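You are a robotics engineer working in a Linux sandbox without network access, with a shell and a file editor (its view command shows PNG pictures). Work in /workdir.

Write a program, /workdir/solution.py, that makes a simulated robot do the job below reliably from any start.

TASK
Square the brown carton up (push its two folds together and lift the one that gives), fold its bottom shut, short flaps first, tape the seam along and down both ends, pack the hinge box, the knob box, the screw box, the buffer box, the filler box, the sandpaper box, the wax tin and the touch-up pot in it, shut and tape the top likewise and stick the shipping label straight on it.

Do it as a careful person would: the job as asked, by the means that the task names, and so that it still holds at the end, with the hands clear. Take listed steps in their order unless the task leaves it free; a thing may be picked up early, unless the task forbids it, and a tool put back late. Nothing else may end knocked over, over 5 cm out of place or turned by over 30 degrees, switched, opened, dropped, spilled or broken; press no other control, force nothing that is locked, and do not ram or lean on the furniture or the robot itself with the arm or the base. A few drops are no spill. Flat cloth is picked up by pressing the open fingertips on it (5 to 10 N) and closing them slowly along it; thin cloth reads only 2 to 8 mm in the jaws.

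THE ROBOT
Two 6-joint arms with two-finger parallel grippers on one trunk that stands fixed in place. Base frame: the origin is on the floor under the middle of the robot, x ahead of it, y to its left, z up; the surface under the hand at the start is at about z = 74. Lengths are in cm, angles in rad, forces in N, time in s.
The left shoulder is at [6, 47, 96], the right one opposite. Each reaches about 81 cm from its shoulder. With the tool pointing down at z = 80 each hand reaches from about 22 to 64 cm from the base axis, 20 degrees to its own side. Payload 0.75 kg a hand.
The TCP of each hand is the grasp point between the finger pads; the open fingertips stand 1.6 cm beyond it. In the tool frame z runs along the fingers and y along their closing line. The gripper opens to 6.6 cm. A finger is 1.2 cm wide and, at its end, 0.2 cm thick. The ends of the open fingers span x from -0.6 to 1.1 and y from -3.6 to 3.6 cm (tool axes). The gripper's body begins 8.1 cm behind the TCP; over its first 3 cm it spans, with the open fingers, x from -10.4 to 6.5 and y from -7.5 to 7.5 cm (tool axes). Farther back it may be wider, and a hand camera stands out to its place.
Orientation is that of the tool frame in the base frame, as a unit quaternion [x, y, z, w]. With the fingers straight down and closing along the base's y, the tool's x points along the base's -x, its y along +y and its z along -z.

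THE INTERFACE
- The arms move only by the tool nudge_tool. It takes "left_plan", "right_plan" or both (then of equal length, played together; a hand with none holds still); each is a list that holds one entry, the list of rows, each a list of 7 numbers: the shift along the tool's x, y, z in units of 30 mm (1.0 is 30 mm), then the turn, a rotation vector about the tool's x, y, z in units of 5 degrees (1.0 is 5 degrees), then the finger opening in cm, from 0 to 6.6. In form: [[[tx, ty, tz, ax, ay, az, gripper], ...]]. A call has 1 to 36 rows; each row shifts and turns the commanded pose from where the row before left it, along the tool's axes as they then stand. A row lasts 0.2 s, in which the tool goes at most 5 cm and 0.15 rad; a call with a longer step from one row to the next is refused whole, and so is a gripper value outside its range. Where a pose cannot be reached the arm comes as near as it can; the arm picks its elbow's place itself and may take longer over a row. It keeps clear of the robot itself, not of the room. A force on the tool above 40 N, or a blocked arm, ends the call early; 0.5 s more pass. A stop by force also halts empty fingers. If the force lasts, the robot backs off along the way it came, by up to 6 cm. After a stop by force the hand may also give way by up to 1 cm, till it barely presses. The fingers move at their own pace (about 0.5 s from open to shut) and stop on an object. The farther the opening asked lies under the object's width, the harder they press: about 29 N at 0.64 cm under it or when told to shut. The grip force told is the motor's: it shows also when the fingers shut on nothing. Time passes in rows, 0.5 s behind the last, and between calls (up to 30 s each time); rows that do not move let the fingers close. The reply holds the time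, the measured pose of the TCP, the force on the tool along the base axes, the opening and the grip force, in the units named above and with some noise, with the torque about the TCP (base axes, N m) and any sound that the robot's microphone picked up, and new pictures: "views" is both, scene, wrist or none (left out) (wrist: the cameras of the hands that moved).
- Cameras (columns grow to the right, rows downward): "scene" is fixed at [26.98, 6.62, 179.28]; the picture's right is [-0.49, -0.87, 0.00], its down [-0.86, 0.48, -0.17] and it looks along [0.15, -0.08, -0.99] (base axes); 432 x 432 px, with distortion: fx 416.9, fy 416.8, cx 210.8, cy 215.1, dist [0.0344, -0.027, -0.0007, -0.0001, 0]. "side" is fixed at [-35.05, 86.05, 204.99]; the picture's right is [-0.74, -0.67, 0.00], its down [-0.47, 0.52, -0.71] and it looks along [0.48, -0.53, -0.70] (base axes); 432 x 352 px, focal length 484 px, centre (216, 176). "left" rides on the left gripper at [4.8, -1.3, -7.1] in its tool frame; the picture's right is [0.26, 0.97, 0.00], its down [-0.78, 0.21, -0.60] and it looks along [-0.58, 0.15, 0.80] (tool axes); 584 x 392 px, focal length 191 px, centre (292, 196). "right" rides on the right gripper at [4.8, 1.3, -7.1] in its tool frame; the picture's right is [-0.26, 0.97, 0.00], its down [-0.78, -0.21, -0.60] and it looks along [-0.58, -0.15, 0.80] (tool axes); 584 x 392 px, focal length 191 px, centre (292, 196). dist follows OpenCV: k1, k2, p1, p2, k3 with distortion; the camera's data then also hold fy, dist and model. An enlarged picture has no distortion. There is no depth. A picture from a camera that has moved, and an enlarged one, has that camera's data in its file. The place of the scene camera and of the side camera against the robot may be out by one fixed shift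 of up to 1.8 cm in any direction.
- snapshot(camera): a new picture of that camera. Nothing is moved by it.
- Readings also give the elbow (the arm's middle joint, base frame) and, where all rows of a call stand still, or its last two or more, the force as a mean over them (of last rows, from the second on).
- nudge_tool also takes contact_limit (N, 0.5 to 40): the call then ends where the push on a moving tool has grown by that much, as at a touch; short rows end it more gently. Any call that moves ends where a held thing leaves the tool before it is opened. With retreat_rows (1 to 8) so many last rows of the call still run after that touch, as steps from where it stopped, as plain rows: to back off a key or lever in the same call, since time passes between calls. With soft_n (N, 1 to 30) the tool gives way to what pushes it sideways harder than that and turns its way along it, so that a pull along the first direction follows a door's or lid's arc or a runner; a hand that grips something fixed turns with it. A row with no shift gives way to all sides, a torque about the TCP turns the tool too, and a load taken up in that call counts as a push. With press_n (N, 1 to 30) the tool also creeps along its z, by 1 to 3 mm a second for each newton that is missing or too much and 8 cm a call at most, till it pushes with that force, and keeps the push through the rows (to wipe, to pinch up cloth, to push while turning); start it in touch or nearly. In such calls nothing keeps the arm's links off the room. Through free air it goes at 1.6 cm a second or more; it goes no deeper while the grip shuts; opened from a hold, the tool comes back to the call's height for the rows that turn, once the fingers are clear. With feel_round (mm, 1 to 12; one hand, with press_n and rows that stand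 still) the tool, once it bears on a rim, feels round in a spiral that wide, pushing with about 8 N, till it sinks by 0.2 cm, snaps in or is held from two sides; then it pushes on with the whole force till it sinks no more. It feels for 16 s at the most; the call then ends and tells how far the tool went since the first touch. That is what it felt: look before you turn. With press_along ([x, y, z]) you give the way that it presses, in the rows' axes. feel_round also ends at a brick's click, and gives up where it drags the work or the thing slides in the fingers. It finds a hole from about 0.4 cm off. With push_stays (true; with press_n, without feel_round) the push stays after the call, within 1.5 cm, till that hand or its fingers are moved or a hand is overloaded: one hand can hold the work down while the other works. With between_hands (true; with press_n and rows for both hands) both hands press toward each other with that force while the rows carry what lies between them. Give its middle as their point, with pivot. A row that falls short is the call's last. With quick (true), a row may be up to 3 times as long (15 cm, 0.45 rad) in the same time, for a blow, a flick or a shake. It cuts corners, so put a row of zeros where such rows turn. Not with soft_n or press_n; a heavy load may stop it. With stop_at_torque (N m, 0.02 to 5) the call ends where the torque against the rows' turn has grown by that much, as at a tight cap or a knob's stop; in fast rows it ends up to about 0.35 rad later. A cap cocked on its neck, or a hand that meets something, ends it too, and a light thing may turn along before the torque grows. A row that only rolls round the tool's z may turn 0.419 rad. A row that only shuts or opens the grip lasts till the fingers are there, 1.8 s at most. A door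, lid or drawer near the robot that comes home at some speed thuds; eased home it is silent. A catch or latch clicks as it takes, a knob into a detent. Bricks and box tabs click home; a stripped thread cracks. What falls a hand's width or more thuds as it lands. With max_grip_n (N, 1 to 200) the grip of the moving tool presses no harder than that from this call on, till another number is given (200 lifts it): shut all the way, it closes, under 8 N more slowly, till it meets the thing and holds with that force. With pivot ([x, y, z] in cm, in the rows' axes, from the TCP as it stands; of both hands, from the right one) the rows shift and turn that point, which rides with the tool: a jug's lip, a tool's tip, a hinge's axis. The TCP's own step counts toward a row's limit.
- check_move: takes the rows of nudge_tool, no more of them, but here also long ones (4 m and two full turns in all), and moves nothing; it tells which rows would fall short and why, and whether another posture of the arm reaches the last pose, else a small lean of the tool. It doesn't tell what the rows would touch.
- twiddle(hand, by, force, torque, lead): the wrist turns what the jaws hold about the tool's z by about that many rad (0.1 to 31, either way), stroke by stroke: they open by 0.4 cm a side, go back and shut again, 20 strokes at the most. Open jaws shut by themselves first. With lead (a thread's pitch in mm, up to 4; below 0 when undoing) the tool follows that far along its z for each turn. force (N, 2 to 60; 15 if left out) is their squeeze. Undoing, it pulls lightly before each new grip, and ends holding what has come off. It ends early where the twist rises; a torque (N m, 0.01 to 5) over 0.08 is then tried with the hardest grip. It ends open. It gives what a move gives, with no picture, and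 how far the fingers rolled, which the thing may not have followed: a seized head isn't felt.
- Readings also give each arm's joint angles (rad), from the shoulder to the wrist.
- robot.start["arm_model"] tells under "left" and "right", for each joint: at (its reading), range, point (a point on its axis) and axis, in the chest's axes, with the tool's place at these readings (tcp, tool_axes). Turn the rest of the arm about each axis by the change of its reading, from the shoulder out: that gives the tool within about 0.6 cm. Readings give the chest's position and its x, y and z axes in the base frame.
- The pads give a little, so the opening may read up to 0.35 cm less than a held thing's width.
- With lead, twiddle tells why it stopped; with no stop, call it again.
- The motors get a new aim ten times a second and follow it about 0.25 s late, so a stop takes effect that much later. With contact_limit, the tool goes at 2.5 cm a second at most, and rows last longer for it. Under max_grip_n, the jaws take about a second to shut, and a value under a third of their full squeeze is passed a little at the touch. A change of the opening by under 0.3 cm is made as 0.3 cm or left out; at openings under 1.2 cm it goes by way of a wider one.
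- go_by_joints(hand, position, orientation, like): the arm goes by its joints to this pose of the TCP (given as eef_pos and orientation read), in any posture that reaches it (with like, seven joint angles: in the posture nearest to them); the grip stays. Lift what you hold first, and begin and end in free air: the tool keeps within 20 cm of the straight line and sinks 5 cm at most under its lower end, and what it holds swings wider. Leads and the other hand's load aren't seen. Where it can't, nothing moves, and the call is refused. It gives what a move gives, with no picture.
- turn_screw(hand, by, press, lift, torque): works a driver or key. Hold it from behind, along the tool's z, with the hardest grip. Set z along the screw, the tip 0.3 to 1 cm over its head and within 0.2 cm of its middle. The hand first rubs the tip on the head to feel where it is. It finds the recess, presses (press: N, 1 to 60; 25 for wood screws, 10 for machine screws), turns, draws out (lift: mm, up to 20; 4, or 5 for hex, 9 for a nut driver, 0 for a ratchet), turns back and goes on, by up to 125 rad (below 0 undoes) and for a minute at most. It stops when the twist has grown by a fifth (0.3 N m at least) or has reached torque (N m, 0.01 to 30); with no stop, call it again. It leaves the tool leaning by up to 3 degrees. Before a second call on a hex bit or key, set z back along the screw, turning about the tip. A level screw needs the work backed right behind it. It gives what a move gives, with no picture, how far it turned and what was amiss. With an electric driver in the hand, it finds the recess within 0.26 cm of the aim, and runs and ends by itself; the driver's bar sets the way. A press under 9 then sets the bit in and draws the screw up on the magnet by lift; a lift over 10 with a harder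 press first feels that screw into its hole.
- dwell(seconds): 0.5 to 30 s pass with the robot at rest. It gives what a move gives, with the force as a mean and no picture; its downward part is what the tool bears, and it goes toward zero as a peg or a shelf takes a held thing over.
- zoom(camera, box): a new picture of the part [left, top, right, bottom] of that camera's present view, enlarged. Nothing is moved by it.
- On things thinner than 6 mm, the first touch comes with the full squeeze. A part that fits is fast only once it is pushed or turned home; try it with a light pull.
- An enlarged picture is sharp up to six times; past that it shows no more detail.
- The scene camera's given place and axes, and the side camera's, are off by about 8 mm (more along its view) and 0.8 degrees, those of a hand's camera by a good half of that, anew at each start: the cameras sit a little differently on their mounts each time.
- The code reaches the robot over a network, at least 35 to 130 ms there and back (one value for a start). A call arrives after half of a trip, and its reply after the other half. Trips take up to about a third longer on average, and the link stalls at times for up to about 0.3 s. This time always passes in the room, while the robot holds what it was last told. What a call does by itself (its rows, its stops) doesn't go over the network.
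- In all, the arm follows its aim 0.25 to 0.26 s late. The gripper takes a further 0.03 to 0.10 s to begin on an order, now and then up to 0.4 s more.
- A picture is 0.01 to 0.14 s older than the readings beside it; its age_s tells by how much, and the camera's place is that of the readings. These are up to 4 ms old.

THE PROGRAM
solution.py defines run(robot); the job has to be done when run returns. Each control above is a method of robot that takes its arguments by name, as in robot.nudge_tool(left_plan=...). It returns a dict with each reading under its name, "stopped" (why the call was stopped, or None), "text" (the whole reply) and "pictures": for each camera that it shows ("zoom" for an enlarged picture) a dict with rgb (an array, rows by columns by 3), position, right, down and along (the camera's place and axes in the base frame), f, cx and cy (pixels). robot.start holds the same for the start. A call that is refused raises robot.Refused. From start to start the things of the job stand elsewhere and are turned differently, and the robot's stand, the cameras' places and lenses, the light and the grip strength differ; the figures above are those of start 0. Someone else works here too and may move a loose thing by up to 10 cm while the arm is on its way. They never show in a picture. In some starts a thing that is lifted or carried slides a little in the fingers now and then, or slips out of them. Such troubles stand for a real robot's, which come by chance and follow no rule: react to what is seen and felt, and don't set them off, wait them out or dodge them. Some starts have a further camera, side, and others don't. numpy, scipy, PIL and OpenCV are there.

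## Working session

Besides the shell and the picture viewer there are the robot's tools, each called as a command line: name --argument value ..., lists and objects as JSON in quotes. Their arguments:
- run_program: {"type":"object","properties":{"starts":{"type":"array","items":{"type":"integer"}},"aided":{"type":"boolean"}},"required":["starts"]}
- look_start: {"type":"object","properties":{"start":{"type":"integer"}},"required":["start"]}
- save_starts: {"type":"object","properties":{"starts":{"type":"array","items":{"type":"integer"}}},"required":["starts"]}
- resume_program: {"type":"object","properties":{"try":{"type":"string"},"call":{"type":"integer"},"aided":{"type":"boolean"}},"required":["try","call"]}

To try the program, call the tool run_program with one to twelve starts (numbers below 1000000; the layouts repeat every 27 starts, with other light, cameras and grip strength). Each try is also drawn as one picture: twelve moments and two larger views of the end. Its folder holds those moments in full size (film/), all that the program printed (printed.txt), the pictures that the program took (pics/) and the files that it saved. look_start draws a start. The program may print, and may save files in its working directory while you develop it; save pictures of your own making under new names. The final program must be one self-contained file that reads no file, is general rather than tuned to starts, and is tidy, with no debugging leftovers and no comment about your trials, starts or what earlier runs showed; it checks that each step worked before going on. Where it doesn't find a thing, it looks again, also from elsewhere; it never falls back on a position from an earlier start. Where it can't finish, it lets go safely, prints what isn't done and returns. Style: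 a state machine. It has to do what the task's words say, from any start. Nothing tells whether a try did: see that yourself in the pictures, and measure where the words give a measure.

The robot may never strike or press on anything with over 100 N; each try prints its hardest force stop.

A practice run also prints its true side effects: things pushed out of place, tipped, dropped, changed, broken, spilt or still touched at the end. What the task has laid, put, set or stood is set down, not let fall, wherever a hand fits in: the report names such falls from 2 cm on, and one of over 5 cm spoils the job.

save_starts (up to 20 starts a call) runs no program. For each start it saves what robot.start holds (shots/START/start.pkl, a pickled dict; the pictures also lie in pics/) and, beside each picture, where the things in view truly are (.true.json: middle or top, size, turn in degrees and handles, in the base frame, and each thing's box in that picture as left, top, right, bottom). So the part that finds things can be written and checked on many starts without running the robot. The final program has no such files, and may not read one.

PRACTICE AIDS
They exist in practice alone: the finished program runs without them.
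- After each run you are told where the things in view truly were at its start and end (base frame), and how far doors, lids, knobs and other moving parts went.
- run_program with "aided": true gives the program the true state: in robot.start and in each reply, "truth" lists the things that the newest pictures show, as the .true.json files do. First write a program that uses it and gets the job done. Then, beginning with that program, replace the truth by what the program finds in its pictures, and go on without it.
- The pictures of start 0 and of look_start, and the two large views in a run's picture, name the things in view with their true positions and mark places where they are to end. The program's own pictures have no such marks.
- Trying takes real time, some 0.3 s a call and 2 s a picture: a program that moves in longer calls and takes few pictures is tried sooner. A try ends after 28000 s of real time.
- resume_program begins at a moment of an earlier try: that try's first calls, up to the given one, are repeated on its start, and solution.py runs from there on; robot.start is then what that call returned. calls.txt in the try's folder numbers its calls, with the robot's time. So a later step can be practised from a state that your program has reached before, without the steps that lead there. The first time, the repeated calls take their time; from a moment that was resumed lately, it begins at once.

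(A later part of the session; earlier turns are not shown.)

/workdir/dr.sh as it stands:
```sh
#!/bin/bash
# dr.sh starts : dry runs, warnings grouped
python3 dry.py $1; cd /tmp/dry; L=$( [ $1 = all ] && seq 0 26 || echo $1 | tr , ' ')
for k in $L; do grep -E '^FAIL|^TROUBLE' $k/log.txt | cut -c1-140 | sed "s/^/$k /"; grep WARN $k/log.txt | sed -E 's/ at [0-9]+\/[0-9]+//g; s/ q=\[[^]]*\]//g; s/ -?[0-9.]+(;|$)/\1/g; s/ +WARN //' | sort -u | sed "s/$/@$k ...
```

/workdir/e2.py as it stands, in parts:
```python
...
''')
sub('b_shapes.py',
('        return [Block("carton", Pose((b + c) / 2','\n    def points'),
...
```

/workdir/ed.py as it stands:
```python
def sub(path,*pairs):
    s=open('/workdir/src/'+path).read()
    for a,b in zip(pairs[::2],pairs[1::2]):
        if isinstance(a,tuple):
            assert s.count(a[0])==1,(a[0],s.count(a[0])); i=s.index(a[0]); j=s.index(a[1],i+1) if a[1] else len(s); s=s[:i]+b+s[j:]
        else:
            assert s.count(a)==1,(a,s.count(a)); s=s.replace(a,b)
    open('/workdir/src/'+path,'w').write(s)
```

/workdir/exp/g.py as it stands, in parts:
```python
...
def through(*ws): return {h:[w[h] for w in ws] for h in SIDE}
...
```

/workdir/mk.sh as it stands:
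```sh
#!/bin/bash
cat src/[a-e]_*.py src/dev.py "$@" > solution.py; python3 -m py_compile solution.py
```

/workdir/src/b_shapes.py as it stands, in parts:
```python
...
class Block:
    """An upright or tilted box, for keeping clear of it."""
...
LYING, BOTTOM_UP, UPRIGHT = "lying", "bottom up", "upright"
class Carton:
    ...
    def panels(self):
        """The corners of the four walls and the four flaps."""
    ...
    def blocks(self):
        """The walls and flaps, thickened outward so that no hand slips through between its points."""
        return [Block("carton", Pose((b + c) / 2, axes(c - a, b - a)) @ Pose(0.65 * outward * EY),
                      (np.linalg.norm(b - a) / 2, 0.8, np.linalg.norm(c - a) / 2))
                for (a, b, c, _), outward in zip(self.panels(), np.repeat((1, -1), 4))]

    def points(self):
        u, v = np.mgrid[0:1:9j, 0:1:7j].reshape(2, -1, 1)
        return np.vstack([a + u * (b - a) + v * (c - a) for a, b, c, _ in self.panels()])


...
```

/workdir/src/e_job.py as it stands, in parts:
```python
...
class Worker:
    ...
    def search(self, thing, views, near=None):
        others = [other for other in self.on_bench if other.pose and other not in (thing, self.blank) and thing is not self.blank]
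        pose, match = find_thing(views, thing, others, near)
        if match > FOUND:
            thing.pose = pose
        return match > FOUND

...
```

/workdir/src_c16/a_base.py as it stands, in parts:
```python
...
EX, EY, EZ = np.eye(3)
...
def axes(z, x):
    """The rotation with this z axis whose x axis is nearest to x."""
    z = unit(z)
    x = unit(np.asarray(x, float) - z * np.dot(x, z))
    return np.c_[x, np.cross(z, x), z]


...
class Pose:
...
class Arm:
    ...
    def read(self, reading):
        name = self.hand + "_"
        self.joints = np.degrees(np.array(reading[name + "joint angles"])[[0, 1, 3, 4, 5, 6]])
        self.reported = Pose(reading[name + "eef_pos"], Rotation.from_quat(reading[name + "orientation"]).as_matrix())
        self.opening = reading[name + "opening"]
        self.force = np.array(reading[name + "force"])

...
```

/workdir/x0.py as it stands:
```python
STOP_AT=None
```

```bash
cd /workdir; python3 - <<'EOF'
from ed import sub
sub('b_shapes.py',
('        """The walls and flaps, thickened','\n    def points'),
'''        """The walls and flaps; while it stands open they are thickened outward, so that no hand slips through."""
        more = 0.65 * (self.stance == UPRIGHT and max(self.flaps[2:]) < 45)
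        return [Block("carton", Pose((b + c) / 2, axes(c - a, b - a)) @ Pose(more * outward * EY),
                      (np.linalg.norm(b - a) / 2, 0.15 + more, np.linalg.norm(c - a) / 2))
                for (a, b, c, _), outward in zip(self.panels(), np.repeat((1, -1), 4))]
''')
EOF
grep -h -E "^[0-9]+ [0-9]+ stow:222[34]" runs/089_start*/log.txt | python3 -c "
import sys,re,numpy as np
for l in sys.stdin:
    m=re.search(r' e\[([^]]*)\]',l); e=np.array(m.group(1).split(),float)
    if l.split()[2][-4:]=='2224': print(round(np.linalg.norm(e),1),end='; ')
"; echo; cd /tmp/dry; for k in $(seq 0 26); do echo -n "$k: "; grep -B1 -E "^STATE pack" $k/log.txt >/dev/null; python3 - $k <<'EOF'
import sys,re
L=open(sys.argv[1]+'/log.txt').read().split('STATE ')
o=[]
for s in L:
    if s.startswith('pack'):
        m=[(float(x),n) for n,x in re.findall(r'plan_packing (\w+)\D*? (-?[\d.]+|-inf) ',s)]
        if m: b=max(m); o.append('%s %.1f%s'%(b[1][:4],b[0],'*' if 'setting_aside' in s else ''))
print(', '.join(o))
EOF
done
```

```text
0.5; 0.2; 0.4; 0.6; 0.4; 0.5; 0.7; 0.2; 0.5; 0.2; 0.2; 0.4; 0.6; 0.8; 0.5; 0.2; 0.1; 0.1; 0.4; 0.5; 0.2; 0.3; 0.2; 0.8; 1.1; 0.6; 1.0; 0.7; 0.8; 0.2; 0.4; 0.7; 0.8; 0.5; 0.5; 0.6; 0.9; 0.5; 0.2; 
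0: fill 5.2, sand 3.9, buff 4.4, scre 3.7, hing 5.4, knob 4.8, touc 4.5, wax 4.6
1: fill 5.2, sand 3.6, buff 4.4, scre 3.3, hing 5.4, knob 5.0, touc 4.8, wax 3.2
2: fill 5.2, sand 4.2, buff 4.4, wax 4.2, hing 5.4, knob 5.0, touc 4.8, scre 1.1
3: fill 2.8, sand 3.1, buff 3.7, wax 4.3, hing 5.4, knob 5.0, touc 4.8, scre 4.8
4: fill 5.2, sand 5.2, wax 4.0, hing 4.4, knob 5.0, touc 4.8, scre 1.1, buff 0.6
5: fill 4.5, sand 3.7, buff 3.7, wax 4.6, hing 5.4, knob 4.7, touc 4.8, scre 4.6
6: 
7: fill 4.8, wax 4.4, hing 5.4, knob 5.0, touc 4.8, sand 0.9, scre -3.0*, scre 3.7, buff -inf*, buff 4.6
8: fill 4.8, buff 3.4, scre 3.7, hing 4.9, knob 5.0, touc 4.8, sand 1.5, wax 4.8
9: fill 5.2, sand 4.0, buff 4.4, scre 2.8, hing 3.2, knob 4.8, touc 5.0, wax 4.8
10: sand 5.2, wax 4.6, hing 5.1, knob 5.0, touc 4.8, fill 2.2, scre -5.0*, scre 3.7, buff -inf*, buff 4.1
11: fill 3.8, sand 3.1, buff 3.9, hing 5.4, knob 4.5, touc 4.8, wax -0.5*, wax -0.5*, scre 3.7, wax 4.8
12: fill 5.1, sand 4.3, buff 3.4, scre 3.7, hing 5.4, knob 5.0, touc 3.0, wax 4.8
13: sand 4.5, buff 3.5, wax 4.6, hing 5.4, knob 4.6, touc 4.8, fill 2.4, scre 4.8
14: fill 2.7, sand 5.2, buff 4.4, hing 5.2, knob 5.0, touc 4.8, scre 2.2, wax 4.6
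15: 
16: fill 2.6, sand 3.8, buff 4.4, scre 2.9, hing 5.4, knob 5.0, touc 4.8, wax 4.8
17: fill 5.2, sand 4.5, wax 4.4, scre 2.5, hing 4.9, knob 5.0, touc 4.8, buff 0.3*, buff 4.8
18: fill 4.8, sand 3.7, buff 2.6, wax 4.6, hing 5.4, knob 4.8, touc 3.2, scre 4.2
19: fill 4.0, sand 3.3, buff 3.6, scre 3.7, hing 5.4, knob 2.7, touc 4.7, wax 4.8
20: fill 4.5, sand 3.5, buff 4.3, scre 3.5, hing 4.9, knob 5.0, touc 4.8, wax 4.6
21: fill 2.7, sand 5.2, buff 4.3, wax 4.3, hing 5.4, knob 5.0, touc 4.8, scre 3.4
22: fill 5.2, sand 4.3, buff 4.4, hing 5.4, knob 5.0, touc 4.8, scre 0.6, wax 3.9
23: sand 5.2, buff 4.4, scre 3.1, hing 4.9, knob 5.0, touc 4.8, fill 2.4, wax 4.8
24: fill 5.2, sand 3.9, buff 4.4, wax 3.9, hing 5.4, knob 5.0, touc 4.0, scre 4.8
25: sand 5.2, buff 2.6, scre 3.7, hing 4.9, knob 5.0, touc 4.8, fill 1.9, wax 4.8
26: sand 5.2, buff 3.6, scre 3.7, hing 5.4, knob 5.0, touc 4.8, fill -inf*, fill -inf*, fill 2.8, wax 4.8
```

```bash
cd /workdir; cat > x.py <<'EOF'
SABOTAGE=True
TRUE_ROLLER=True
STOP_AT="turn_over"
CUT=620
EOF
./mk.sh x0.py; ./dr.sh 6,15 | grep -v stow:; ./mk.sh x.py
```

```text
drag:1853 left/screw box: 15
take_label:2303 right/shipping label: 6 15
turn_over:2200 right slack: 6 15
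turn_over:2203 right slack: 6 15
```

run_program --starts '[60,69,62,66,86,71,78,70,80,83,65,75]' --aided true

```text
start 60: the program ran to its end; ended at 315 s after 155 calls; force stops 2, the hardest at 49 N; side effects: none; picture: runs/090_start60/film.png
truly, at the start (base frame, cm): brown carton middle [46.0, 1.5, 74.2], turned -90.0 degrees; hinge box middle [34.3, 21.9, 75.8], turned -177.0 degrees; brown carton inside top [41.5, 1.5, 82.8], turned -90.0 degrees; knob box middle [33.3, 35.2, 76.0], turned 141.0 degrees; screw box middle [52.7, 19.1, 75.4], turned -60.0 degrees; buffer box middle [43.7, 30.4, 75.1], turned 155.0 degrees; filler box middle [63.8, 11.6, 75.1], turned -111.0 degrees; sandpaper box middle [53.5, 37.5, 75.2], turned 166.0 degrees; wax tin middle [42.2, 18.2, 75.3], turned 173.0 degrees; touch-up pot middle [68.2, 30.5, 76.0], turned 52.0 degrees; shipping label middle [70.5, -23.0, 81.5], turned -90.0 degrees; end rail middle [44.0, 47.5, 84.3], turned -90.0 degrees; brown carton front bottom flap middle [36.6, 1.5, 74.2], turned to 0.0 degrees (shut 90.0, open 0.0); brown carton left bottom flap middle [37.0, 5.0, 74.9], turned to 0.0 degrees (shut 90.0, open 0.0); middle rail middle [50.5, 47.5, 84.3], turned -90.0 degrees; brown carton back bottom flap middle [36.6, -15.5, 75.2], turned to 0.0 degrees (shut 90.0, open 0.0)
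truly, at the end (base frame, cm): brown carton middle [48.1, -5.9, 74.2], turned -94.0 degrees; hinge box middle [58.9, 28.1, 75.8], turned 160.0 degrees; brown carton inside top [43.7, -5.6, 82.8], turned -94.0 degrees; knob box middle [33.3, 35.2, 76.0], turned 141.0 degrees; screw box middle [52.7, 19.1, 75.4], turned -60.0 degrees; buffer box middle [43.7, 30.4, 75.1], turned 155.0 degrees; filler box middle [63.8, 11.6, 75.1], turned -111.0 degrees; sandpaper box middle [53.5, 37.5, 75.2], turned 166.0 degrees; wax tin middle [44.4, 23.4, 75.3], turned 162.0 degrees; touch-up pot middle [68.2, 30.5, 76.0], turned 52.0 degrees; shipping label middle [70.5, -23.0, 81.5], turned -90.0 degrees; brown carton back bottom flap middle [37.7, -20.7, 81.5], turned to 0.5 degrees (shut 90.0, open 0.0); end rail middle [44.0, 47.5, 84.3], turned -90.0 degrees; brown carton right bottom flap middle [37.8, -25.1, 77.7], turned to -0.1 degrees (shut 90.0, open 0.0); pin hinge middle [35.5, 44.7, 76.0], turned -90.0 degrees; brown carton back wall middle [47.1, -21.4, 81.6], turned to 155.6 degrees (shut 90.0, open 0.0)
truly, parts that move: brown carton front bottom flap turns from 90 (shut) to 0 (open) degrees: 0 at the start, 0 to 0.8 on the way, 0.7 at the end; brown carton left bottom flap turns from 90 (shut) to 0 (open) degrees: 0 at the start, 0 to 0.4 on the way, 0.4 at the end; brown carton back bottom flap turns from 90 (shut) to 0 (open) degrees: 0 at the start, 0 to 0.5 on the way, 0.5 at the end; brown carton right bottom flap turns from 90 (shut) to 0 (open) degrees: -0 at the start, -0.1 to -0 on the way, -0.1 at the end; brown carton back wall turns from 90 (shut) to 0 (open) degrees: 178 at the start, 88.5 to 178 on the way, 155.6 at the end; brown carton right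 wall turns from 90 (shut) to 0 (open) degrees: 2 at the start, 2 to 91.5 on the way, 24.4 at the end; brown carton right top flap turns from 90 (shut) to 0 (open) degrees: -0 at the start, -0 to 0.2 on the way, -0 at the end; brown carton back top flap turns from 90 (shut) to 0 (open) degrees: 0 at the start, 0 to 0.5 on the way, 0.5 at the end

start 69: the program ran to its end; ended at 308 s after 149 calls; force stops 2, the hardest at 40 N; side effects: none; picture: runs/090_start69/film.png
truly, at the start (base frame, cm): brown carton middle [46.0, 1.5, 74.2], turned -90.0 degrees; hinge box middle [32.9, 19.0, 75.8], turned 73.0 degrees; brown carton inside top [41.5, 1.5, 82.8], turned -90.0 degrees; knob box middle [32.4, 32.3, 76.0], turned 118.0 degrees; screw box middle [66.3, 12.0, 75.4], turned 46.0 degrees; buffer box middle [46.3, 35.9, 75.1], turned 18.0 degrees; filler box middle [53.5, 21.5, 75.1], turned -87.0 degrees; sandpaper box middle [54.4, 37.0, 75.2], turned 88.0 degrees; wax tin middle [44.5, 26.7, 75.3], turned -158.0 degrees; touch-up pot middle [65.8, 36.7, 76.0], turned 157.0 degrees; shipping label middle [70.5, -23.0, 81.5], turned -90.0 degrees; end rail middle [44.0, 47.5, 84.3], turned -90.0 degrees; middle rail middle [50.5, 47.5, 84.3], turned -90.0 degrees; brown carton front bottom flap middle [36.6, 1.5, 74.2], turned to 0.0 degrees (shut 90.0, open 0.0); brown carton back bottom flap middle [36.6, -15.5, 75.2], turned to 0.0 degrees (shut 90.0, open 0.0); brown carton left bottom flap middle [37.0, 5.0, 74.9], turned to 0.0 degrees (shut 90.0, open 0.0)
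truly, at the end (base frame, cm): brown carton middle [44.5, -4.4, 74.2], turned -73.0 degrees; hinge box middle [61.3, 28.6, 75.8], turned -19.0 degrees; brown carton inside top [40.3, -5.7, 82.8], turned -73.0 degrees; knob box middle [32.4, 32.3, 76.0], turned 118.0 degrees; screw box middle [66.3, 12.0, 75.4], turned 46.0 degrees; buffer box middle [46.3, 35.9, 75.1], turned 18.0 degrees; filler box middle [53.5, 21.5, 75.1], turned -87.0 degrees; sandpaper box middle [54.4, 37.0, 75.2], turned 88.0 degrees; wax tin middle [44.5, 26.7, 75.3], turned -158.0 degrees; touch-up pot middle [65.8, 36.7, 76.0], turned 157.0 degrees; shipping label middle [70.5, -23.0, 81.5], turned -90.0 degrees; brown carton back bottom flap middle [40.0, -21.4, 82.7], turned to 0.1 degrees (shut 90.0, open 0.0); end rail middle [44.0, 47.5, 84.3], turned -90.0 degrees; brown carton right bottom flap middle [41.7, -25.7, 78.2], turned to 0.0 degrees (shut 90.0, open 0.0); middle rail middle [50.5, 47.5, 84.3], turned -90.0 degrees; brown carton back wall middle [48.9, -18.7, 82.7], turned to 151.5 degrees (shut 90.0, open 0.0)
truly, parts that move: brown carton front bottom flap turns from 90 (shut) to 0 (open) degrees: 0 at the start, 0 to 1.1 on the way, 0.9 at the end; brown carton back bottom flap turns from 90 (shut) to 0 (open) degrees: 0 at the start, 0 to 0.1 on the way, 0.1 at the end; brown carton left bottom flap turns from 90 (shut) to 0 (open) degrees: 0 at the start, 0 to 0.1 on the way, 0.1 at the end; brown carton right bottom flap turns from 90 (shut) to 0 (open) degrees: -0 at the start, -0 to -0 on the way, 0 at the end; brown carton back wall turns from 90 (shut) to 0 (open) degrees: 178 at the start, 89.3 to 178 on the way, 151.5 at the end; brown carton right wall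 turns from 90 (shut) to 0 (open) degrees: 2 at the start, 2 to 90.7 on the way, 28.5 at the end; brown carton right top flap turns from 90 (shut) to 0 (open) degrees: -0 at the start, -0 to 0.3 on the way, 0.3 at the end; brown carton back top flap turns from 90 (shut) to 0 (open) degrees: 0 at the start, 0 to 0.4 on the way, 0.4 at the end

start 62: the program ran to its end; ended at 164 s after 51 calls; force stops 0; side effects: none; picture: runs/090_start62/film.png
truly, at the start (base frame, cm): brown carton middle [44.8, -2.0, 74.2], turned -85.0 degrees; hinge box middle [32.7, 13.5, 75.8], turned -7.0 degrees; brown carton inside top [40.3, -2.4, 82.8], turned -85.0 degrees; knob box middle [31.6, 23.3, 76.0], turned -139.0 degrees; screw box middle [47.7, 19.2, 75.4], turned -98.0 degrees; buffer box middle [41.1, 22.5, 75.1], turned 90.0 degrees; filler box middle [61.3, 35.6, 75.1], turned -143.0 degrees; sandpaper box middle [62.2, 8.1, 75.2], turned -87.0 degrees; wax tin middle [58.6, 25.3, 75.3], turned -154.0 degrees; touch-up pot middle [49.1, 28.5, 76.0], turned 159.0 degrees; shipping label middle [66.2, -26.3, 81.5], turned -94.0 degrees; end rail middle [39.0, 42.5, 84.3], turned -90.0 degrees; middle rail middle [45.5, 42.5, 84.3], turned -90.0 degrees; brown carton left bottom flap middle [35.5, 0.7, 74.9], turned to 0.0 degrees (shut 90.0, open 0.0); pin hinge middle [30.5, 39.7, 76.0], turned -90.0 degrees; brown carton left wall middle [44.5, 1.5, 74.9], turned to 2.0 degrees (shut 90.0, open 0.0)
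truly, at the end (base frame, cm): hinge box middle [32.7, 13.5, 75.8], turned -7.0 degrees; brown carton inside top [40.3, -2.4, 82.8], turned -85.0 degrees; knob box middle [31.6, 23.3, 76.0], turned -139.0 degrees; screw box middle [47.7, 19.2, 75.4], turned -98.0 degrees; buffer box middle [41.1, 22.5, 75.1], turned 90.0 degrees; filler box middle [61.3, 35.6, 75.1], turned -143.0 degrees; sandpaper box middle [62.2, 8.1, 75.2], turned -87.0 degrees; wax tin middle [58.6, 25.3, 75.3], turned -154.0 degrees; touch-up pot middle [49.1, 28.5, 76.0], turned 159.0 degrees; shipping label middle [66.2, -26.3, 81.5], turned -94.0 degrees
truly, parts that move: brown carton left bottom flap turns from 90 (shut) to 0 (open) degrees: 0 at the start, 0 to 0 on the way, 0 at the end; brown carton left wall turns from 90 (shut) to 0 (open) degrees: 2 at the start, 2 to 2 on the way, 2 at the end; brown carton back bottom flap turns from 90 (shut) to 0 (open) degrees: 0 at the start, 0 to 0 on the way, 0 at the end; brown carton right bottom flap turns from 90 (shut) to 0 (open) degrees: -0 at the start, -0 to -0 on the way, -0 at the end; brown carton front bottom flap turns from 90 (shut) to 0 (open) degrees: 0 at the start, 0 to 0 on the way, 0 at the end; brown carton back wall turns from 90 (shut) to 0 (open) degrees: 178 at the start, 178 to 178 on the way, 178 at the end; brown carton right wall turns from 90 (shut) to 0 (open) degrees: 2 at the start, 2 to 2 on the way, 2 at the end; brown carton back top flap turns from 90 (shut) to 0 (open) degrees: 0 at the start, 0 to 0 on the way, 0 at the end

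start 66: the program ran to its end; ended at 509 s after 253 calls; force stops 3, the hardest at 43 N; side effects: none; picture: runs/090_start66/film.png
truly, at the start (base frame, cm): brown carton middle [33.9, -6.2, 74.2], turned -82.0 degrees; hinge box middle [31.7, 16.4, 75.8], turned -75.0 degrees; brown carton inside top [29.5, -6.8, 82.8], turned -82.0 degrees; knob box middle [31.9, 25.6, 76.0], turned -84.0 degrees; screw box middle [41.5, 20.3, 75.4], turned 63.0 degrees; buffer box middle [40.6, 29.5, 75.1], turned 153.0 degrees; filler box middle [41.5, 10.9, 75.1], turned -157.0 degrees; sandpaper box middle [57.2, 29.8, 75.2], turned 65.0 degrees; wax tin middle [55.4, 16.6, 75.3], turned 117.0 degrees; touch-up pot middle [61.4, -3.3, 76.0], turned 166.0 degrees; shipping label middle [68.3, -25.2, 81.5], turned -109.0 degrees; end rail middle [39.0, 42.5, 84.3], turned -90.0 degrees; brown carton left wall middle [33.5, -2.7, 74.9], turned to 2.0 degrees (shut 90.0, open 0.0); middle rail middle [45.5, 42.5, 84.3], turned -90.0 degrees; brown carton left top flap middle [42.4, -1.5, 74.9], turned to 0.0 degrees (shut 90.0, open 0.0); brown carton left bottom flap middle [24.6, -3.9, 74.9], turned to 0.0 degrees (shut 90.0, open 0.0)
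truly, at the end (base frame, cm): brown carton middle [37.6, -4.1, 74.2], turned -81.0 degrees; hinge box middle [63.8, 43.0, 75.8], turned 176.0 degrees; brown carton inside top [33.2, -4.9, 82.8], turned -81.0 degrees; knob box middle [49.1, 25.6, 76.0], turned 154.0 degrees; screw box middle [62.5, 22.3, 75.4], turned -24.0 degrees; buffer box middle [44.4, 33.4, 75.1], turned 130.0 degrees; filler box middle [55.0, 7.3, 75.1], turned -39.0 degrees; sandpaper box middle [57.2, 29.8, 75.2], turned 65.0 degrees; wax tin middle [55.4, 16.6, 75.3], turned 117.0 degrees; touch-up pot middle [61.4, -3.3, 76.0], turned 166.0 degrees; shipping label middle [68.3, -25.2, 81.5], turned -109.0 degrees; end rail middle [39.0, 42.5, 84.3], turned -90.0 degrees; brown carton back bottom flap middle [30.8, -20.8, 81.8], turned to 0.1 degrees (shut 90.0, open 0.0); middle rail middle [45.5, 42.5, 84.3], turned -90.0 degrees; brown carton right bottom flap middle [31.9, -25.1, 77.8], turned to 0.0 degrees (shut 90.0, open 0.0); brown carton back wall middle [40.1, -19.3, 81.8], turned to 154.9 degrees (shut 90.0, open 0.0)
truly, parts that move: brown carton left wall turns from 90 (shut) to 0 (open) degrees: 2 at the start, 2 to 90.6 on the way, 25.1 at the end; brown carton left top flap turns from 90 (shut) to 0 (open) degrees: 0 at the start, -0.1 to 0.2 on the way, 0.2 at the end; brown carton left bottom flap turns from 90 (shut) to 0 (open) degrees: 0 at the start, 0 to 1.5 on the way, 0.7 at the end; brown carton back wall turns from 90 (shut) to 0 (open) degrees: 178 at the start, 89.4 to 178 on the way, 154.9 at the end; brown carton back bottom flap turns from 90 (shut) to 0 (open) degrees: 0 at the start, 0 to 0.1 on the way, 0.1 at the end; brown carton front bottom flap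 turns from 90 (shut) to 0 (open) degrees: 0 at the start, 0 to 0.6 on the way, 0.6 at the end; brown carton right top flap turns from 90 (shut) to 0 (open) degrees: -0 at the start, -0.1 to -0 on the way, -0 at the end; brown carton back top flap turns from 90 (shut) to 0 (open) degrees: 0 at the start, 0 to 0.2 on the way, 0.2 at the end

start 86: the program ran to its end; ended at 380 s after 209 calls; force stops 4, the hardest at 47 N; side effects: none; picture: runs/090_start86/film.png
truly, at the start (base frame, cm): brown carton middle [38.2, -15.1, 74.2], turned -81.0 degrees; hinge box middle [32.6, 6.7, 75.8], turned 67.0 degrees; brown carton inside top [33.8, -15.7, 82.8], turned -81.0 degrees; knob box middle [31.7, 17.4, 76.0], turned -95.0 degrees; screw box middle [42.0, 2.9, 75.4], turned -90.0 degrees; buffer box middle [41.9, 14.5, 75.1], turned 49.0 degrees; filler box middle [49.8, 4.8, 75.1], turned 4.0 degrees; sandpaper box middle [53.0, 18.5, 75.2], turned -65.0 degrees; wax tin middle [64.3, -24.8, 75.3], turned 6.0 degrees; touch-up pot middle [65.4, 27.2, 76.0], turned -12.0 degrees; shipping label middle [68.1, -35.9, 81.5], turned -102.0 degrees; drilled stile middle [38.0, 62.5, 76.0], turned -90.0 degrees; plain stile middle [31.5, 62.5, 76.0], turned -90.0 degrees; brown carton left wall middle [37.7, -11.6, 74.9], turned to 2.0 degrees (shut 90.0, open 0.0); brown carton front bottom flap middle [28.9, -16.5, 74.2], turned to 0.0 degrees (shut 90.0, open 0.0); brown carton left bottom flap middle [28.8, -12.9, 74.9], turned to 0.0 degrees (shut 90.0, open 0.0)
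truly, at the end (base frame, cm): brown carton middle [35.6, -3.9, 74.2], turned -87.0 degrees; hinge box middle [61.2, 43.5, 75.8], turned -4.0 degrees; brown carton inside top [31.2, -4.1, 82.8], turned -87.0 degrees; knob box middle [43.6, 22.3, 76.0], turned -33.0 degrees; screw box middle [63.1, 34.3, 75.4], turned -43.0 degrees; buffer box middle [41.9, 14.5, 75.1], turned 49.0 degrees; filler box middle [54.0, 7.3, 75.1], turned -41.0 degrees; sandpaper box middle [53.0, 18.5, 75.2], turned -65.0 degrees; wax tin middle [64.3, -24.8, 75.3], turned 6.0 degrees; touch-up pot middle [65.4, 27.2, 76.0], turned -12.0 degrees; shipping label middle [68.1, -35.9, 81.5], turned -102.0 degrees; end rail middle [39.0, 32.5, 84.3], turned -90.0 degrees; middle rail middle [45.5, 32.5, 84.3], turned -90.0 degrees; brown carton back bottom flap middle [27.0, -19.9, 81.4], turned to 0.2 degrees (shut 90.0, open 0.0); brown carton back wall middle [36.4, -19.4, 81.5], turned to 156.1 degrees (shut 90.0, open 0.0); brown carton right bottom flap middle [27.6, -24.1, 77.7], turned to 0.3 degrees (shut 90.0, open 0.0)
truly, parts that move: brown carton left wall turns from 90 (shut) to 0 (open) degrees: 2 at the start, 2 to 92.2 on the way, 36.5 at the end; brown carton front bottom flap turns from 90 (shut) to 0 (open) degrees: 0 at the start, 0 to 0.8 on the way, 0.7 at the end; brown carton left bottom flap turns from 90 (shut) to 0 (open) degrees: 0 at the start, 0 to 0.2 on the way, 0.2 at the end; brown carton back bottom flap turns from 90 (shut) to 0 (open) degrees: 0 at the start, 0 to 0.2 on the way, 0.2 at the end; brown carton back top flap turns from 90 (shut) to 0 (open) degrees: 0 at the start, 0 to 0.5 on the way, 0.5 at the end; brown carton left top flap turns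 from 90 (shut) to 0 (open) degrees: 0 at the start, -0.4 to 0.1 on the way, -0 at the end; brown carton front top flap turns from 90 (shut) to 0 (open) degrees: 0 at the start, 0 to 1.2 on the way, 0.2 at the end; brown carton back wall turns from 90 (shut) to 0 (open) degrees: 178 at the start, 87.8 to 178 on the way, 156.1 at the end

start 71: the program ran to its end; ended at 305 s after 160 calls; force stops 2, the hardest at 40 N; side effects: none; picture: runs/090_start71/film.png
truly, at the start (base frame, cm): brown carton middle [38.6, -13.6, 74.2], turned -91.0 degrees; hinge box middle [41.4, 4.9, 75.8], turned 141.0 degrees; brown carton inside top [34.2, -13.5, 82.8], turned -91.0 degrees; knob box middle [34.0, 19.9, 76.0], turned 112.0 degrees; screw box middle [59.9, 10.5, 75.4], turned 141.0 degrees; buffer box middle [63.6, -7.8, 75.1], turned -90.0 degrees; filler box middle [58.9, -24.7, 75.1], turned -16.0 degrees; sandpaper box middle [42.6, 22.3, 75.2], turned 98.0 degrees; wax tin middle [51.0, 4.1, 75.3], turned -122.0 degrees; touch-up pot middle [32.3, 5.6, 76.0], turned -158.0 degrees; shipping label middle [75.3, -38.0, 81.5], turned -70.0 degrees; brown carton back wall middle [38.2, -30.6, 75.2], turned to 178.0 degrees (shut 90.0, open 0.0); brown carton back bottom flap middle [28.8, -30.4, 75.2], turned to 0.0 degrees (shut 90.0, open 0.0); brown carton right wall middle [38.1, -34.2, 74.5], turned to 2.0 degrees (shut 90.0, open 0.0); brown carton back top flap middle [47.6, -30.9, 75.2], turned to 0.0 degrees (shut 90.0, open 0.0); brown carton right bottom flap middle [29.1, -33.9, 74.5], turned to -0.0 degrees (shut 90.0, open 0.0)
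truly, at the end (base frame, cm): brown carton middle [34.2, -7.8, 74.2], turned -90.0 degrees; hinge box middle [52.0, 21.0, 75.8], turned 152.0 degrees; brown carton inside top [29.8, -7.8, 82.8], turned -90.0 degrees; knob box middle [45.4, 13.7, 76.0], turned -39.0 degrees; screw box middle [59.9, 10.5, 75.4], turned 141.0 degrees; buffer box middle [63.6, -7.8, 75.1], turned -90.0 degrees; filler box middle [58.9, -24.7, 75.1], turned -16.0 degrees; sandpaper box middle [42.6, 22.3, 75.2], turned 98.0 degrees; wax tin middle [51.0, 4.1, 75.3], turned -122.0 degrees; touch-up pot middle [59.2, 43.3, 76.0], turned -156.0 degrees; shipping label middle [75.3, -38.0, 81.5], turned -70.0 degrees; end rail middle [39.0, 32.5, 84.3], turned -90.0 degrees; brown carton back bottom flap middle [24.9, -23.0, 82.1], turned to 0.7 degrees (shut 90.0, open 0.0); brown carton back wall middle [34.2, -23.0, 82.2], turned to 153.3 degrees (shut 90.0, open 0.0); middle rail middle [45.5, 32.5, 84.3], turned -90.0 degrees; brown carton right bottom flap middle [25.2, -27.5, 77.9], turned to -0.8 degrees (shut 90.0, open 0.0)
truly, parts that move: brown carton back wall turns from 90 (shut) to 0 (open) degrees: 178 at the start, 85 to 178 on the way, 153.3 at the end; brown carton back bottom flap turns from 90 (shut) to 0 (open) degrees: 0 at the start, 0 to 0.8 on the way, 0.7 at the end; brown carton right wall turns from 90 (shut) to 0 (open) degrees: 2 at the start, 2 to 95 on the way, 26.7 at the end; brown carton back top flap turns from 90 (shut) to 0 (open) degrees: 0 at the start, 0 to 0.3 on the way, 0.3 at the end; brown carton right bottom flap turns from 90 (shut) to 0 (open) degrees: -0 at the start, -0.9 to -0 on the way, -0.8 at the end; brown carton left bottom flap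 turns from 90 (shut) to 0 (open) degrees: 0 at the start, -1.1 to 0 on the way, -0.6 at the end; brown carton front bottom flap turns from 90 (shut) to 0 (open) degrees: 0 at the start, 0 to 1.1 on the way, 0.8 at the end; brown carton left wall turns from 90 (shut) to 0 (open) degrees: 2 at the start, 2 to 95 on the way, 26.7 at the end

start 78: the program ran to its end; ended at 245 s after 129 calls; force stops 3, the hardest at 55 N; side effects: none; picture: runs/090_start78/film.png
truly, at the start (base frame, cm): brown carton middle [36.1, -1.8, 74.2], turned -88.0 degrees; hinge box middle [30.8, 29.6, 75.8], turned -81.0 degrees; brown carton inside top [31.7, -2.0, 82.8], turned -88.0 degrees; knob box middle [37.0, 19.9, 76.0], turned 69.0 degrees; screw box middle [52.2, 19.0, 75.4], turned 61.0 degrees; buffer box middle [61.3, 38.7, 75.1], turned -147.0 degrees; filler box middle [55.9, 27.8, 75.1], turned 38.0 degrees; sandpaper box middle [39.2, 37.5, 75.2], turned 168.0 degrees; wax tin middle [57.7, -7.6, 75.3], turned -118.0 degrees; touch-up pot middle [63.8, 10.8, 76.0], turned -64.0 degrees; shipping label middle [63.0, -21.1, 81.5], turned -108.0 degrees; brown carton left wall middle [36.0, 1.7, 74.9], turned to 2.0 degrees (shut 90.0, open 0.0); end rail middle [39.0, 47.5, 84.3], turned -90.0 degrees; brown carton back wall middle [36.8, -18.8, 75.2], turned to 178.0 degrees (shut 90.0, open 0.0); brown carton front bottom flap middle [26.7, -2.2, 74.2], turned to 0.0 degrees (shut 90.0, open 0.0); brown carton left bottom flap middle [27.0, 1.3, 74.9], turned to 0.0 degrees (shut 90.0, open 0.0)
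truly, at the end (base frame, cm): brown carton middle [37.2, -3.6, 74.2], turned -79.0 degrees; hinge box middle [30.8, 29.6, 75.8], turned -81.0 degrees; brown carton inside top [32.8, -4.5, 82.8], turned -79.0 degrees; knob box middle [41.7, 20.8, 76.0], turned -36.0 degrees; screw box middle [52.2, 19.0, 75.4], turned 61.0 degrees; buffer box middle [61.3, 38.7, 75.1], turned -147.0 degrees; filler box middle [55.9, 27.8, 75.1], turned 38.0 degrees; sandpaper box middle [39.2, 37.5, 75.2], turned 168.0 degrees; wax tin middle [57.7, -7.6, 75.3], turned -118.0 degrees; touch-up pot middle [63.8, 10.8, 76.0], turned -64.0 degrees; shipping label middle [63.0, -21.1, 81.5], turned -108.0 degrees; brown carton back bottom flap middle [31.0, -20.6, 81.5], turned to 0.1 degrees (shut 90.0, open 0.0); end rail middle [39.0, 47.5, 84.3], turned -90.0 degrees; brown carton right bottom flap middle [32.2, -24.8, 77.7], turned to -0.0 degrees (shut 90.0, open 0.0); middle rail middle [45.5, 47.5, 84.3], turned -90.0 degrees; brown carton back wall middle [40.2, -18.8, 81.5], turned to 155.7 degrees (shut 90.0, open 0.0)
truly, parts that move: brown carton left wall turns from 90 (shut) to 0 (open) degrees: 2 at the start, 2 to 90.9 on the way, 25.4 at the end; brown carton back wall turns from 90 (shut) to 0 (open) degrees: 178 at the start, 89.1 to 178 on the way, 155.7 at the end; brown carton front bottom flap turns from 90 (shut) to 0 (open) degrees: 0 at the start, 0 to 0.3 on the way, 0.3 at the end; brown carton left bottom flap turns from 90 (shut) to 0 (open) degrees: 0 at the start, 0 to 0.1 on the way, 0.1 at the end; brown carton back bottom flap turns from 90 (shut) to 0 (open) degrees: 0 at the start, 0 to 0.1 on the way, 0.1 at the end; brown carton right bottom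 flap turns from 90 (shut) to 0 (open) degrees: -0 at the start, -0.1 to -0 on the way, -0 at the end; brown carton right wall turns from 90 (shut) to 0 (open) degrees: 2 at the start, 2 to 90.9 on the way, 24.3 at the end; brown carton right top flap turns from 90 (shut) to 0 (open) degrees: -0 at the start, -0 to -0 on the way, -0 at the end

start 70: the program ran to its end; ended at 314 s after 163 calls; force stops 3, the hardest at 40 N; side effects: none; picture: runs/090_start70/film.png
truly, at the start (base frame, cm): brown carton middle [41.0, 6.5, 74.2], turned -90.0 degrees; hinge box middle [37.0, 22.6, 75.8], turned 178.0 degrees; brown carton inside top [36.5, 6.5, 82.8], turned -90.0 degrees; knob box middle [37.1, 32.0, 76.0], turned 6.0 degrees; screw box middle [62.1, 19.1, 75.4], turned -79.0 degrees; buffer box middle [48.1, 25.7, 75.1], turned -146.0 degrees; filler box middle [59.9, 10.2, 75.1], turned 68.0 degrees; sandpaper box middle [44.3, 43.3, 75.2], turned -147.0 degrees; wax tin middle [61.0, 30.0, 75.3], turned -62.0 degrees; touch-up pot middle [58.3, 44.8, 76.0], turned 82.0 degrees; shipping label middle [65.5, -18.0, 81.5], turned -90.0 degrees; end rail middle [39.0, 52.5, 84.3], turned -90.0 degrees; middle rail middle [45.5, 52.5, 84.3], turned -90.0 degrees; end rail middle [52.0, 52.5, 84.3], turned -90.0 degrees; pin hinge middle [30.5, 49.7, 76.0], turned -90.0 degrees; brown carton back bottom flap middle [31.6, -10.5, 75.2], turned to 0.0 degrees (shut 90.0, open 0.0)
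truly, at the end (base frame, cm): brown carton middle [37.9, 2.9, 74.2], turned -80.0 degrees; hinge box middle [29.6, 34.6, 75.8], turned 153.0 degrees; brown carton inside top [33.5, 2.1, 82.8], turned -80.0 degrees; knob box middle [49.1, 35.9, 76.0], turned -14.0 degrees; screw box middle [62.1, 19.1, 75.4], turned -79.0 degrees; buffer box middle [48.1, 25.7, 75.1], turned -146.0 degrees; filler box middle [59.9, 10.2, 75.1], turned 68.0 degrees; sandpaper box middle [44.3, 43.3, 75.2], turned -147.0 degrees; wax tin middle [61.0, 30.0, 75.3], turned -62.0 degrees; touch-up pot middle [58.3, 44.8, 76.0], turned 82.0 degrees; shipping label middle [65.5, -18.0, 81.5], turned -90.0 degrees; end rail middle [39.0, 52.5, 84.3], turned -90.0 degrees; middle rail middle [45.5, 52.5, 84.3], turned -90.0 degrees; pin hinge middle [30.5, 49.7, 76.0], turned -90.0 degrees; brown carton right bottom flap middle [32.4, -18.8, 74.9], turned to -0.2 degrees (shut 90.0, open 0.0); red tape gun middle [44.9, -36.1, 76.9], turned 10.0 degrees
truly, parts that move: brown carton back bottom flap turns from 90 (shut) to 0 (open) degrees: 0 at the start, 0 to 0.2 on the way, 0.2 at the end; brown carton left bottom flap turns from 90 (shut) to 0 (open) degrees: 0 at the start, -0.1 to 0.1 on the way, -0.1 at the end; brown carton right bottom flap turns from 90 (shut) to 0 (open) degrees: -0 at the start, -0.2 to -0 on the way, -0.2 at the end; brown carton front bottom flap turns from 90 (shut) to 0 (open) degrees: 0 at the start, 0 to 0.6 on the way, 0.1 at the end; brown carton left wall turns from 90 (shut) to 0 (open) degrees: 2 at the start, 2 to 90 on the way, 4.7 at the end; brown carton back wall turns from 90 (shut) to 0 (open) degrees: 178 at the start, 90 to 178 on the way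, 175.3 at the end; brown carton left top flap turns from 90 (shut) to 0 (open) degrees: 0 at the start, -0.4 to 0.1 on the way, -0.4 at the end; brown carton front top flap turns from 90 (shut) to 0 (open) degrees: 0 at the start, 0 to 0.9 on the way, 0.4 at the end

start 80: the program ran to its end; ended at 488 s after 247 calls; force stops 4, the hardest at 56 N; side effects: none; picture: runs/090_start80/film.png
truly, at the start (base frame, cm): brown carton middle [41.0, 6.5, 74.2], turned -90.0 degrees; hinge box middle [31.1, 32.2, 75.8], turned 166.0 degrees; brown carton inside top [36.5, 6.5, 82.8], turned -90.0 degrees; knob box middle [32.8, 42.3, 76.0], turned -80.0 degrees; screw box middle [46.2, 28.0, 75.4], turned -4.0 degrees; buffer box middle [62.8, 19.3, 75.1], turned 115.0 degrees; filler box middle [64.3, 8.0, 75.1], turned 42.0 degrees; sandpaper box middle [48.6, 42.9, 75.2], turned 95.0 degrees; wax tin middle [55.0, 21.6, 75.3], turned 7.0 degrees; touch-up pot middle [60.3, 36.2, 76.0], turned -81.0 degrees; shipping label middle [65.5, -18.0, 81.5], turned -90.0 degrees; end rail middle [39.0, 52.5, 84.3], turned -90.0 degrees; middle rail middle [45.5, 52.5, 84.3], turned -90.0 degrees; end rail middle [52.0, 52.5, 84.3], turned -90.0 degrees; brown carton back bottom flap middle [31.6, -10.5, 75.2], turned to 0.0 degrees (shut 90.0, open 0.0); pin hinge middle [30.5, 49.7, 76.0], turned -90.0 degrees
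truly, at the end (base frame, cm): brown carton middle [32.6, 18.4, 74.2], turned -72.0 degrees; hinge box middle [58.1, 43.7, 75.8], turned 147.0 degrees; brown carton inside top [28.3, 17.0, 82.8], turned -72.0 degrees; knob box middle [37.2, 42.0, 76.0], turned -39.0 degrees; screw box middle [55.8, 28.9, 75.4], turned -19.0 degrees; buffer box middle [62.8, 19.3, 75.1], turned 115.0 degrees; filler box middle [64.3, 8.0, 75.1], turned 42.0 degrees; sandpaper box middle [48.6, 42.9, 75.2], turned 95.0 degrees; wax tin middle [55.0, 21.6, 75.3], turned 7.0 degrees; touch-up pot middle [60.3, 36.2, 76.0], turned -81.0 degrees; shipping label middle [65.5, -18.0, 81.5], turned -90.0 degrees; end rail middle [39.0, 52.5, 84.3], turned -90.0 degrees; brown carton left wall middle [31.4, 21.8, 75.7], turned to 7.5 degrees (shut 90.0, open 0.0); middle rail middle [45.5, 52.5, 84.3], turned -90.0 degrees; brown carton left top flap middle [40.0, 24.7, 75.7], turned to -0.1 degrees (shut 90.0, open 0.0); brown carton left bottom flap middle [22.9, 19.0, 75.7], turned to 0.1 degrees (shut 90.0, open 0.0)
truly, parts that move: brown carton back bottom flap turns from 90 (shut) to 0 (open) degrees: 0 at the start, 0 to 0.2 on the way, 0.2 at the end; brown carton left bottom flap turns from 90 (shut) to 0 (open) degrees: 0 at the start, 0 to 1.5 on the way, 0.1 at the end; brown carton right bottom flap turns from 90 (shut) to 0 (open) degrees: -0 at the start, -0.2 to 0.1 on the way, -0.1 at the end; brown carton front bottom flap turns from 90 (shut) to 0 (open) degrees: 0 at the start, 0 to 1.2 on the way, 0.2 at the end; brown carton left wall turns from 90 (shut) to 0 (open) degrees: 2 at the start, 2 to 90.5 on the way, 7.5 at the end; brown carton left top flap turns from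 90 (shut) to 0 (open) degrees: 0 at the start, -0.3 to 0 on the way, -0.1 at the end; brown carton front top flap turns from 90 (shut) to 0 (open) degrees: 0 at the start, 0 to 0.9 on the way, 0.3 at the end; brown carton right top flap turns from 90 (shut) to 0 (open) degrees: -0 at the start, -0 to 1.7 on the way, 0.1 at the end

start 83: the program ran to its end; ended at 386 s after 195 calls; force stops 4, the hardest at 50 N; side effects: none; picture: runs/090_start83/film.png
truly, at the start (base frame, cm): brown carton middle [41.0, -3.5, 74.2], turned -90.0 degrees; hinge box middle [37.1, 13.9, 75.8], turned -92.0 degrees; brown carton inside top [36.5, -3.5, 82.8], turned -90.0 degrees; knob box middle [27.5, 25.7, 76.0], turned 158.0 degrees; screw box middle [65.2, 21.4, 75.4], turned -82.0 degrees; buffer box middle [35.7, 29.5, 75.1], turned -169.0 degrees; filler box middle [52.3, 16.1, 75.1], turned -78.0 degrees; sandpaper box middle [47.8, 30.5, 75.2], turned -45.0 degrees; wax tin middle [61.5, -5.5, 75.3], turned -15.0 degrees; touch-up pot middle [36.5, 22.1, 76.0], turned -11.0 degrees; shipping label middle [65.5, -28.0, 81.5], turned -90.0 degrees; middle rail middle [45.5, 42.5, 84.3], turned -90.0 degrees; end rail middle [39.0, 42.5, 84.3], turned -90.0 degrees; end rail middle [52.0, 42.5, 84.3], turned -90.0 degrees; rail rack middle [45.5, 42.5, 75.4], turned -90.0 degrees; pin hinge middle [30.5, 39.7, 76.0], turned -90.0 degrees
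truly, at the end (base frame, cm): brown carton middle [40.6, -3.6, 74.2], turned -80.0 degrees; hinge box middle [64.5, 43.8, 75.8], turned 178.0 degrees; brown carton inside top [36.2, -4.4, 82.8], turned -80.0 degrees; knob box middle [57.0, 24.3, 76.0], turned -25.0 degrees; screw box middle [65.2, 21.4, 75.4], turned -82.0 degrees; buffer box middle [35.7, 29.5, 75.1], turned -169.0 degrees; filler box middle [52.3, 16.1, 75.1], turned -78.0 degrees; sandpaper box middle [47.8, 30.5, 75.2], turned -45.0 degrees; wax tin middle [61.5, -5.5, 75.3], turned -15.0 degrees; touch-up pot middle [57.5, 33.5, 76.0], turned -86.0 degrees; shipping label middle [65.5, -28.0, 81.5], turned -90.0 degrees; end rail middle [39.0, 42.5, 84.3], turned -90.0 degrees; brown carton back bottom flap middle [34.1, -20.6, 81.3], turned to 0.2 degrees (shut 90.0, open 0.0); middle rail middle [45.5, 42.5, 84.3], turned -90.0 degrees; brown carton right bottom flap middle [35.2, -24.7, 77.6], turned to -0.1 degrees (shut 90.0, open 0.0); pin hinge middle [30.5, 39.7, 76.0], turned -90.0 degrees
truly, parts that move: brown carton back bottom flap turns from 90 (shut) to 0 (open) degrees: 0 at the start, 0 to 0.2 on the way, 0.2 at the end; brown carton back wall turns from 90 (shut) to 0 (open) degrees: 178 at the start, 124.9 to 178 on the way, 156.4 at the end; brown carton right bottom flap turns from 90 (shut) to 0 (open) degrees: -0 at the start, -0.1 to -0 on the way, -0.1 at the end; brown carton front bottom flap turns from 90 (shut) to 0 (open) degrees: 0 at the start, 0 to 1.1 on the way, 1.1 at the end; brown carton right wall turns from 90 (shut) to 0 (open) degrees: 2 at the start, 2 to 90.8 on the way, 23.6 at the end; brown carton right top flap turns from 90 (shut) to 0 (open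) degrees: -0 at the start, -0.3 to -0 on the way, -0.3 at the end; brown carton back top flap turns from 90 (shut) to 0 (open) degrees: 0 at the start, 0 to 0.6 on the way, 0.6 at the end; brown carton left wall turns from 90 (shut) to 0 (open) degrees: 2 at the start, 2 to 90.8 on the way, 25.9 at the end

start 65: the program ran to its end; ended at 312 s after 157 calls; force stops 4, the hardest at 53 N; side effects: none; picture: runs/090_start65/film.png
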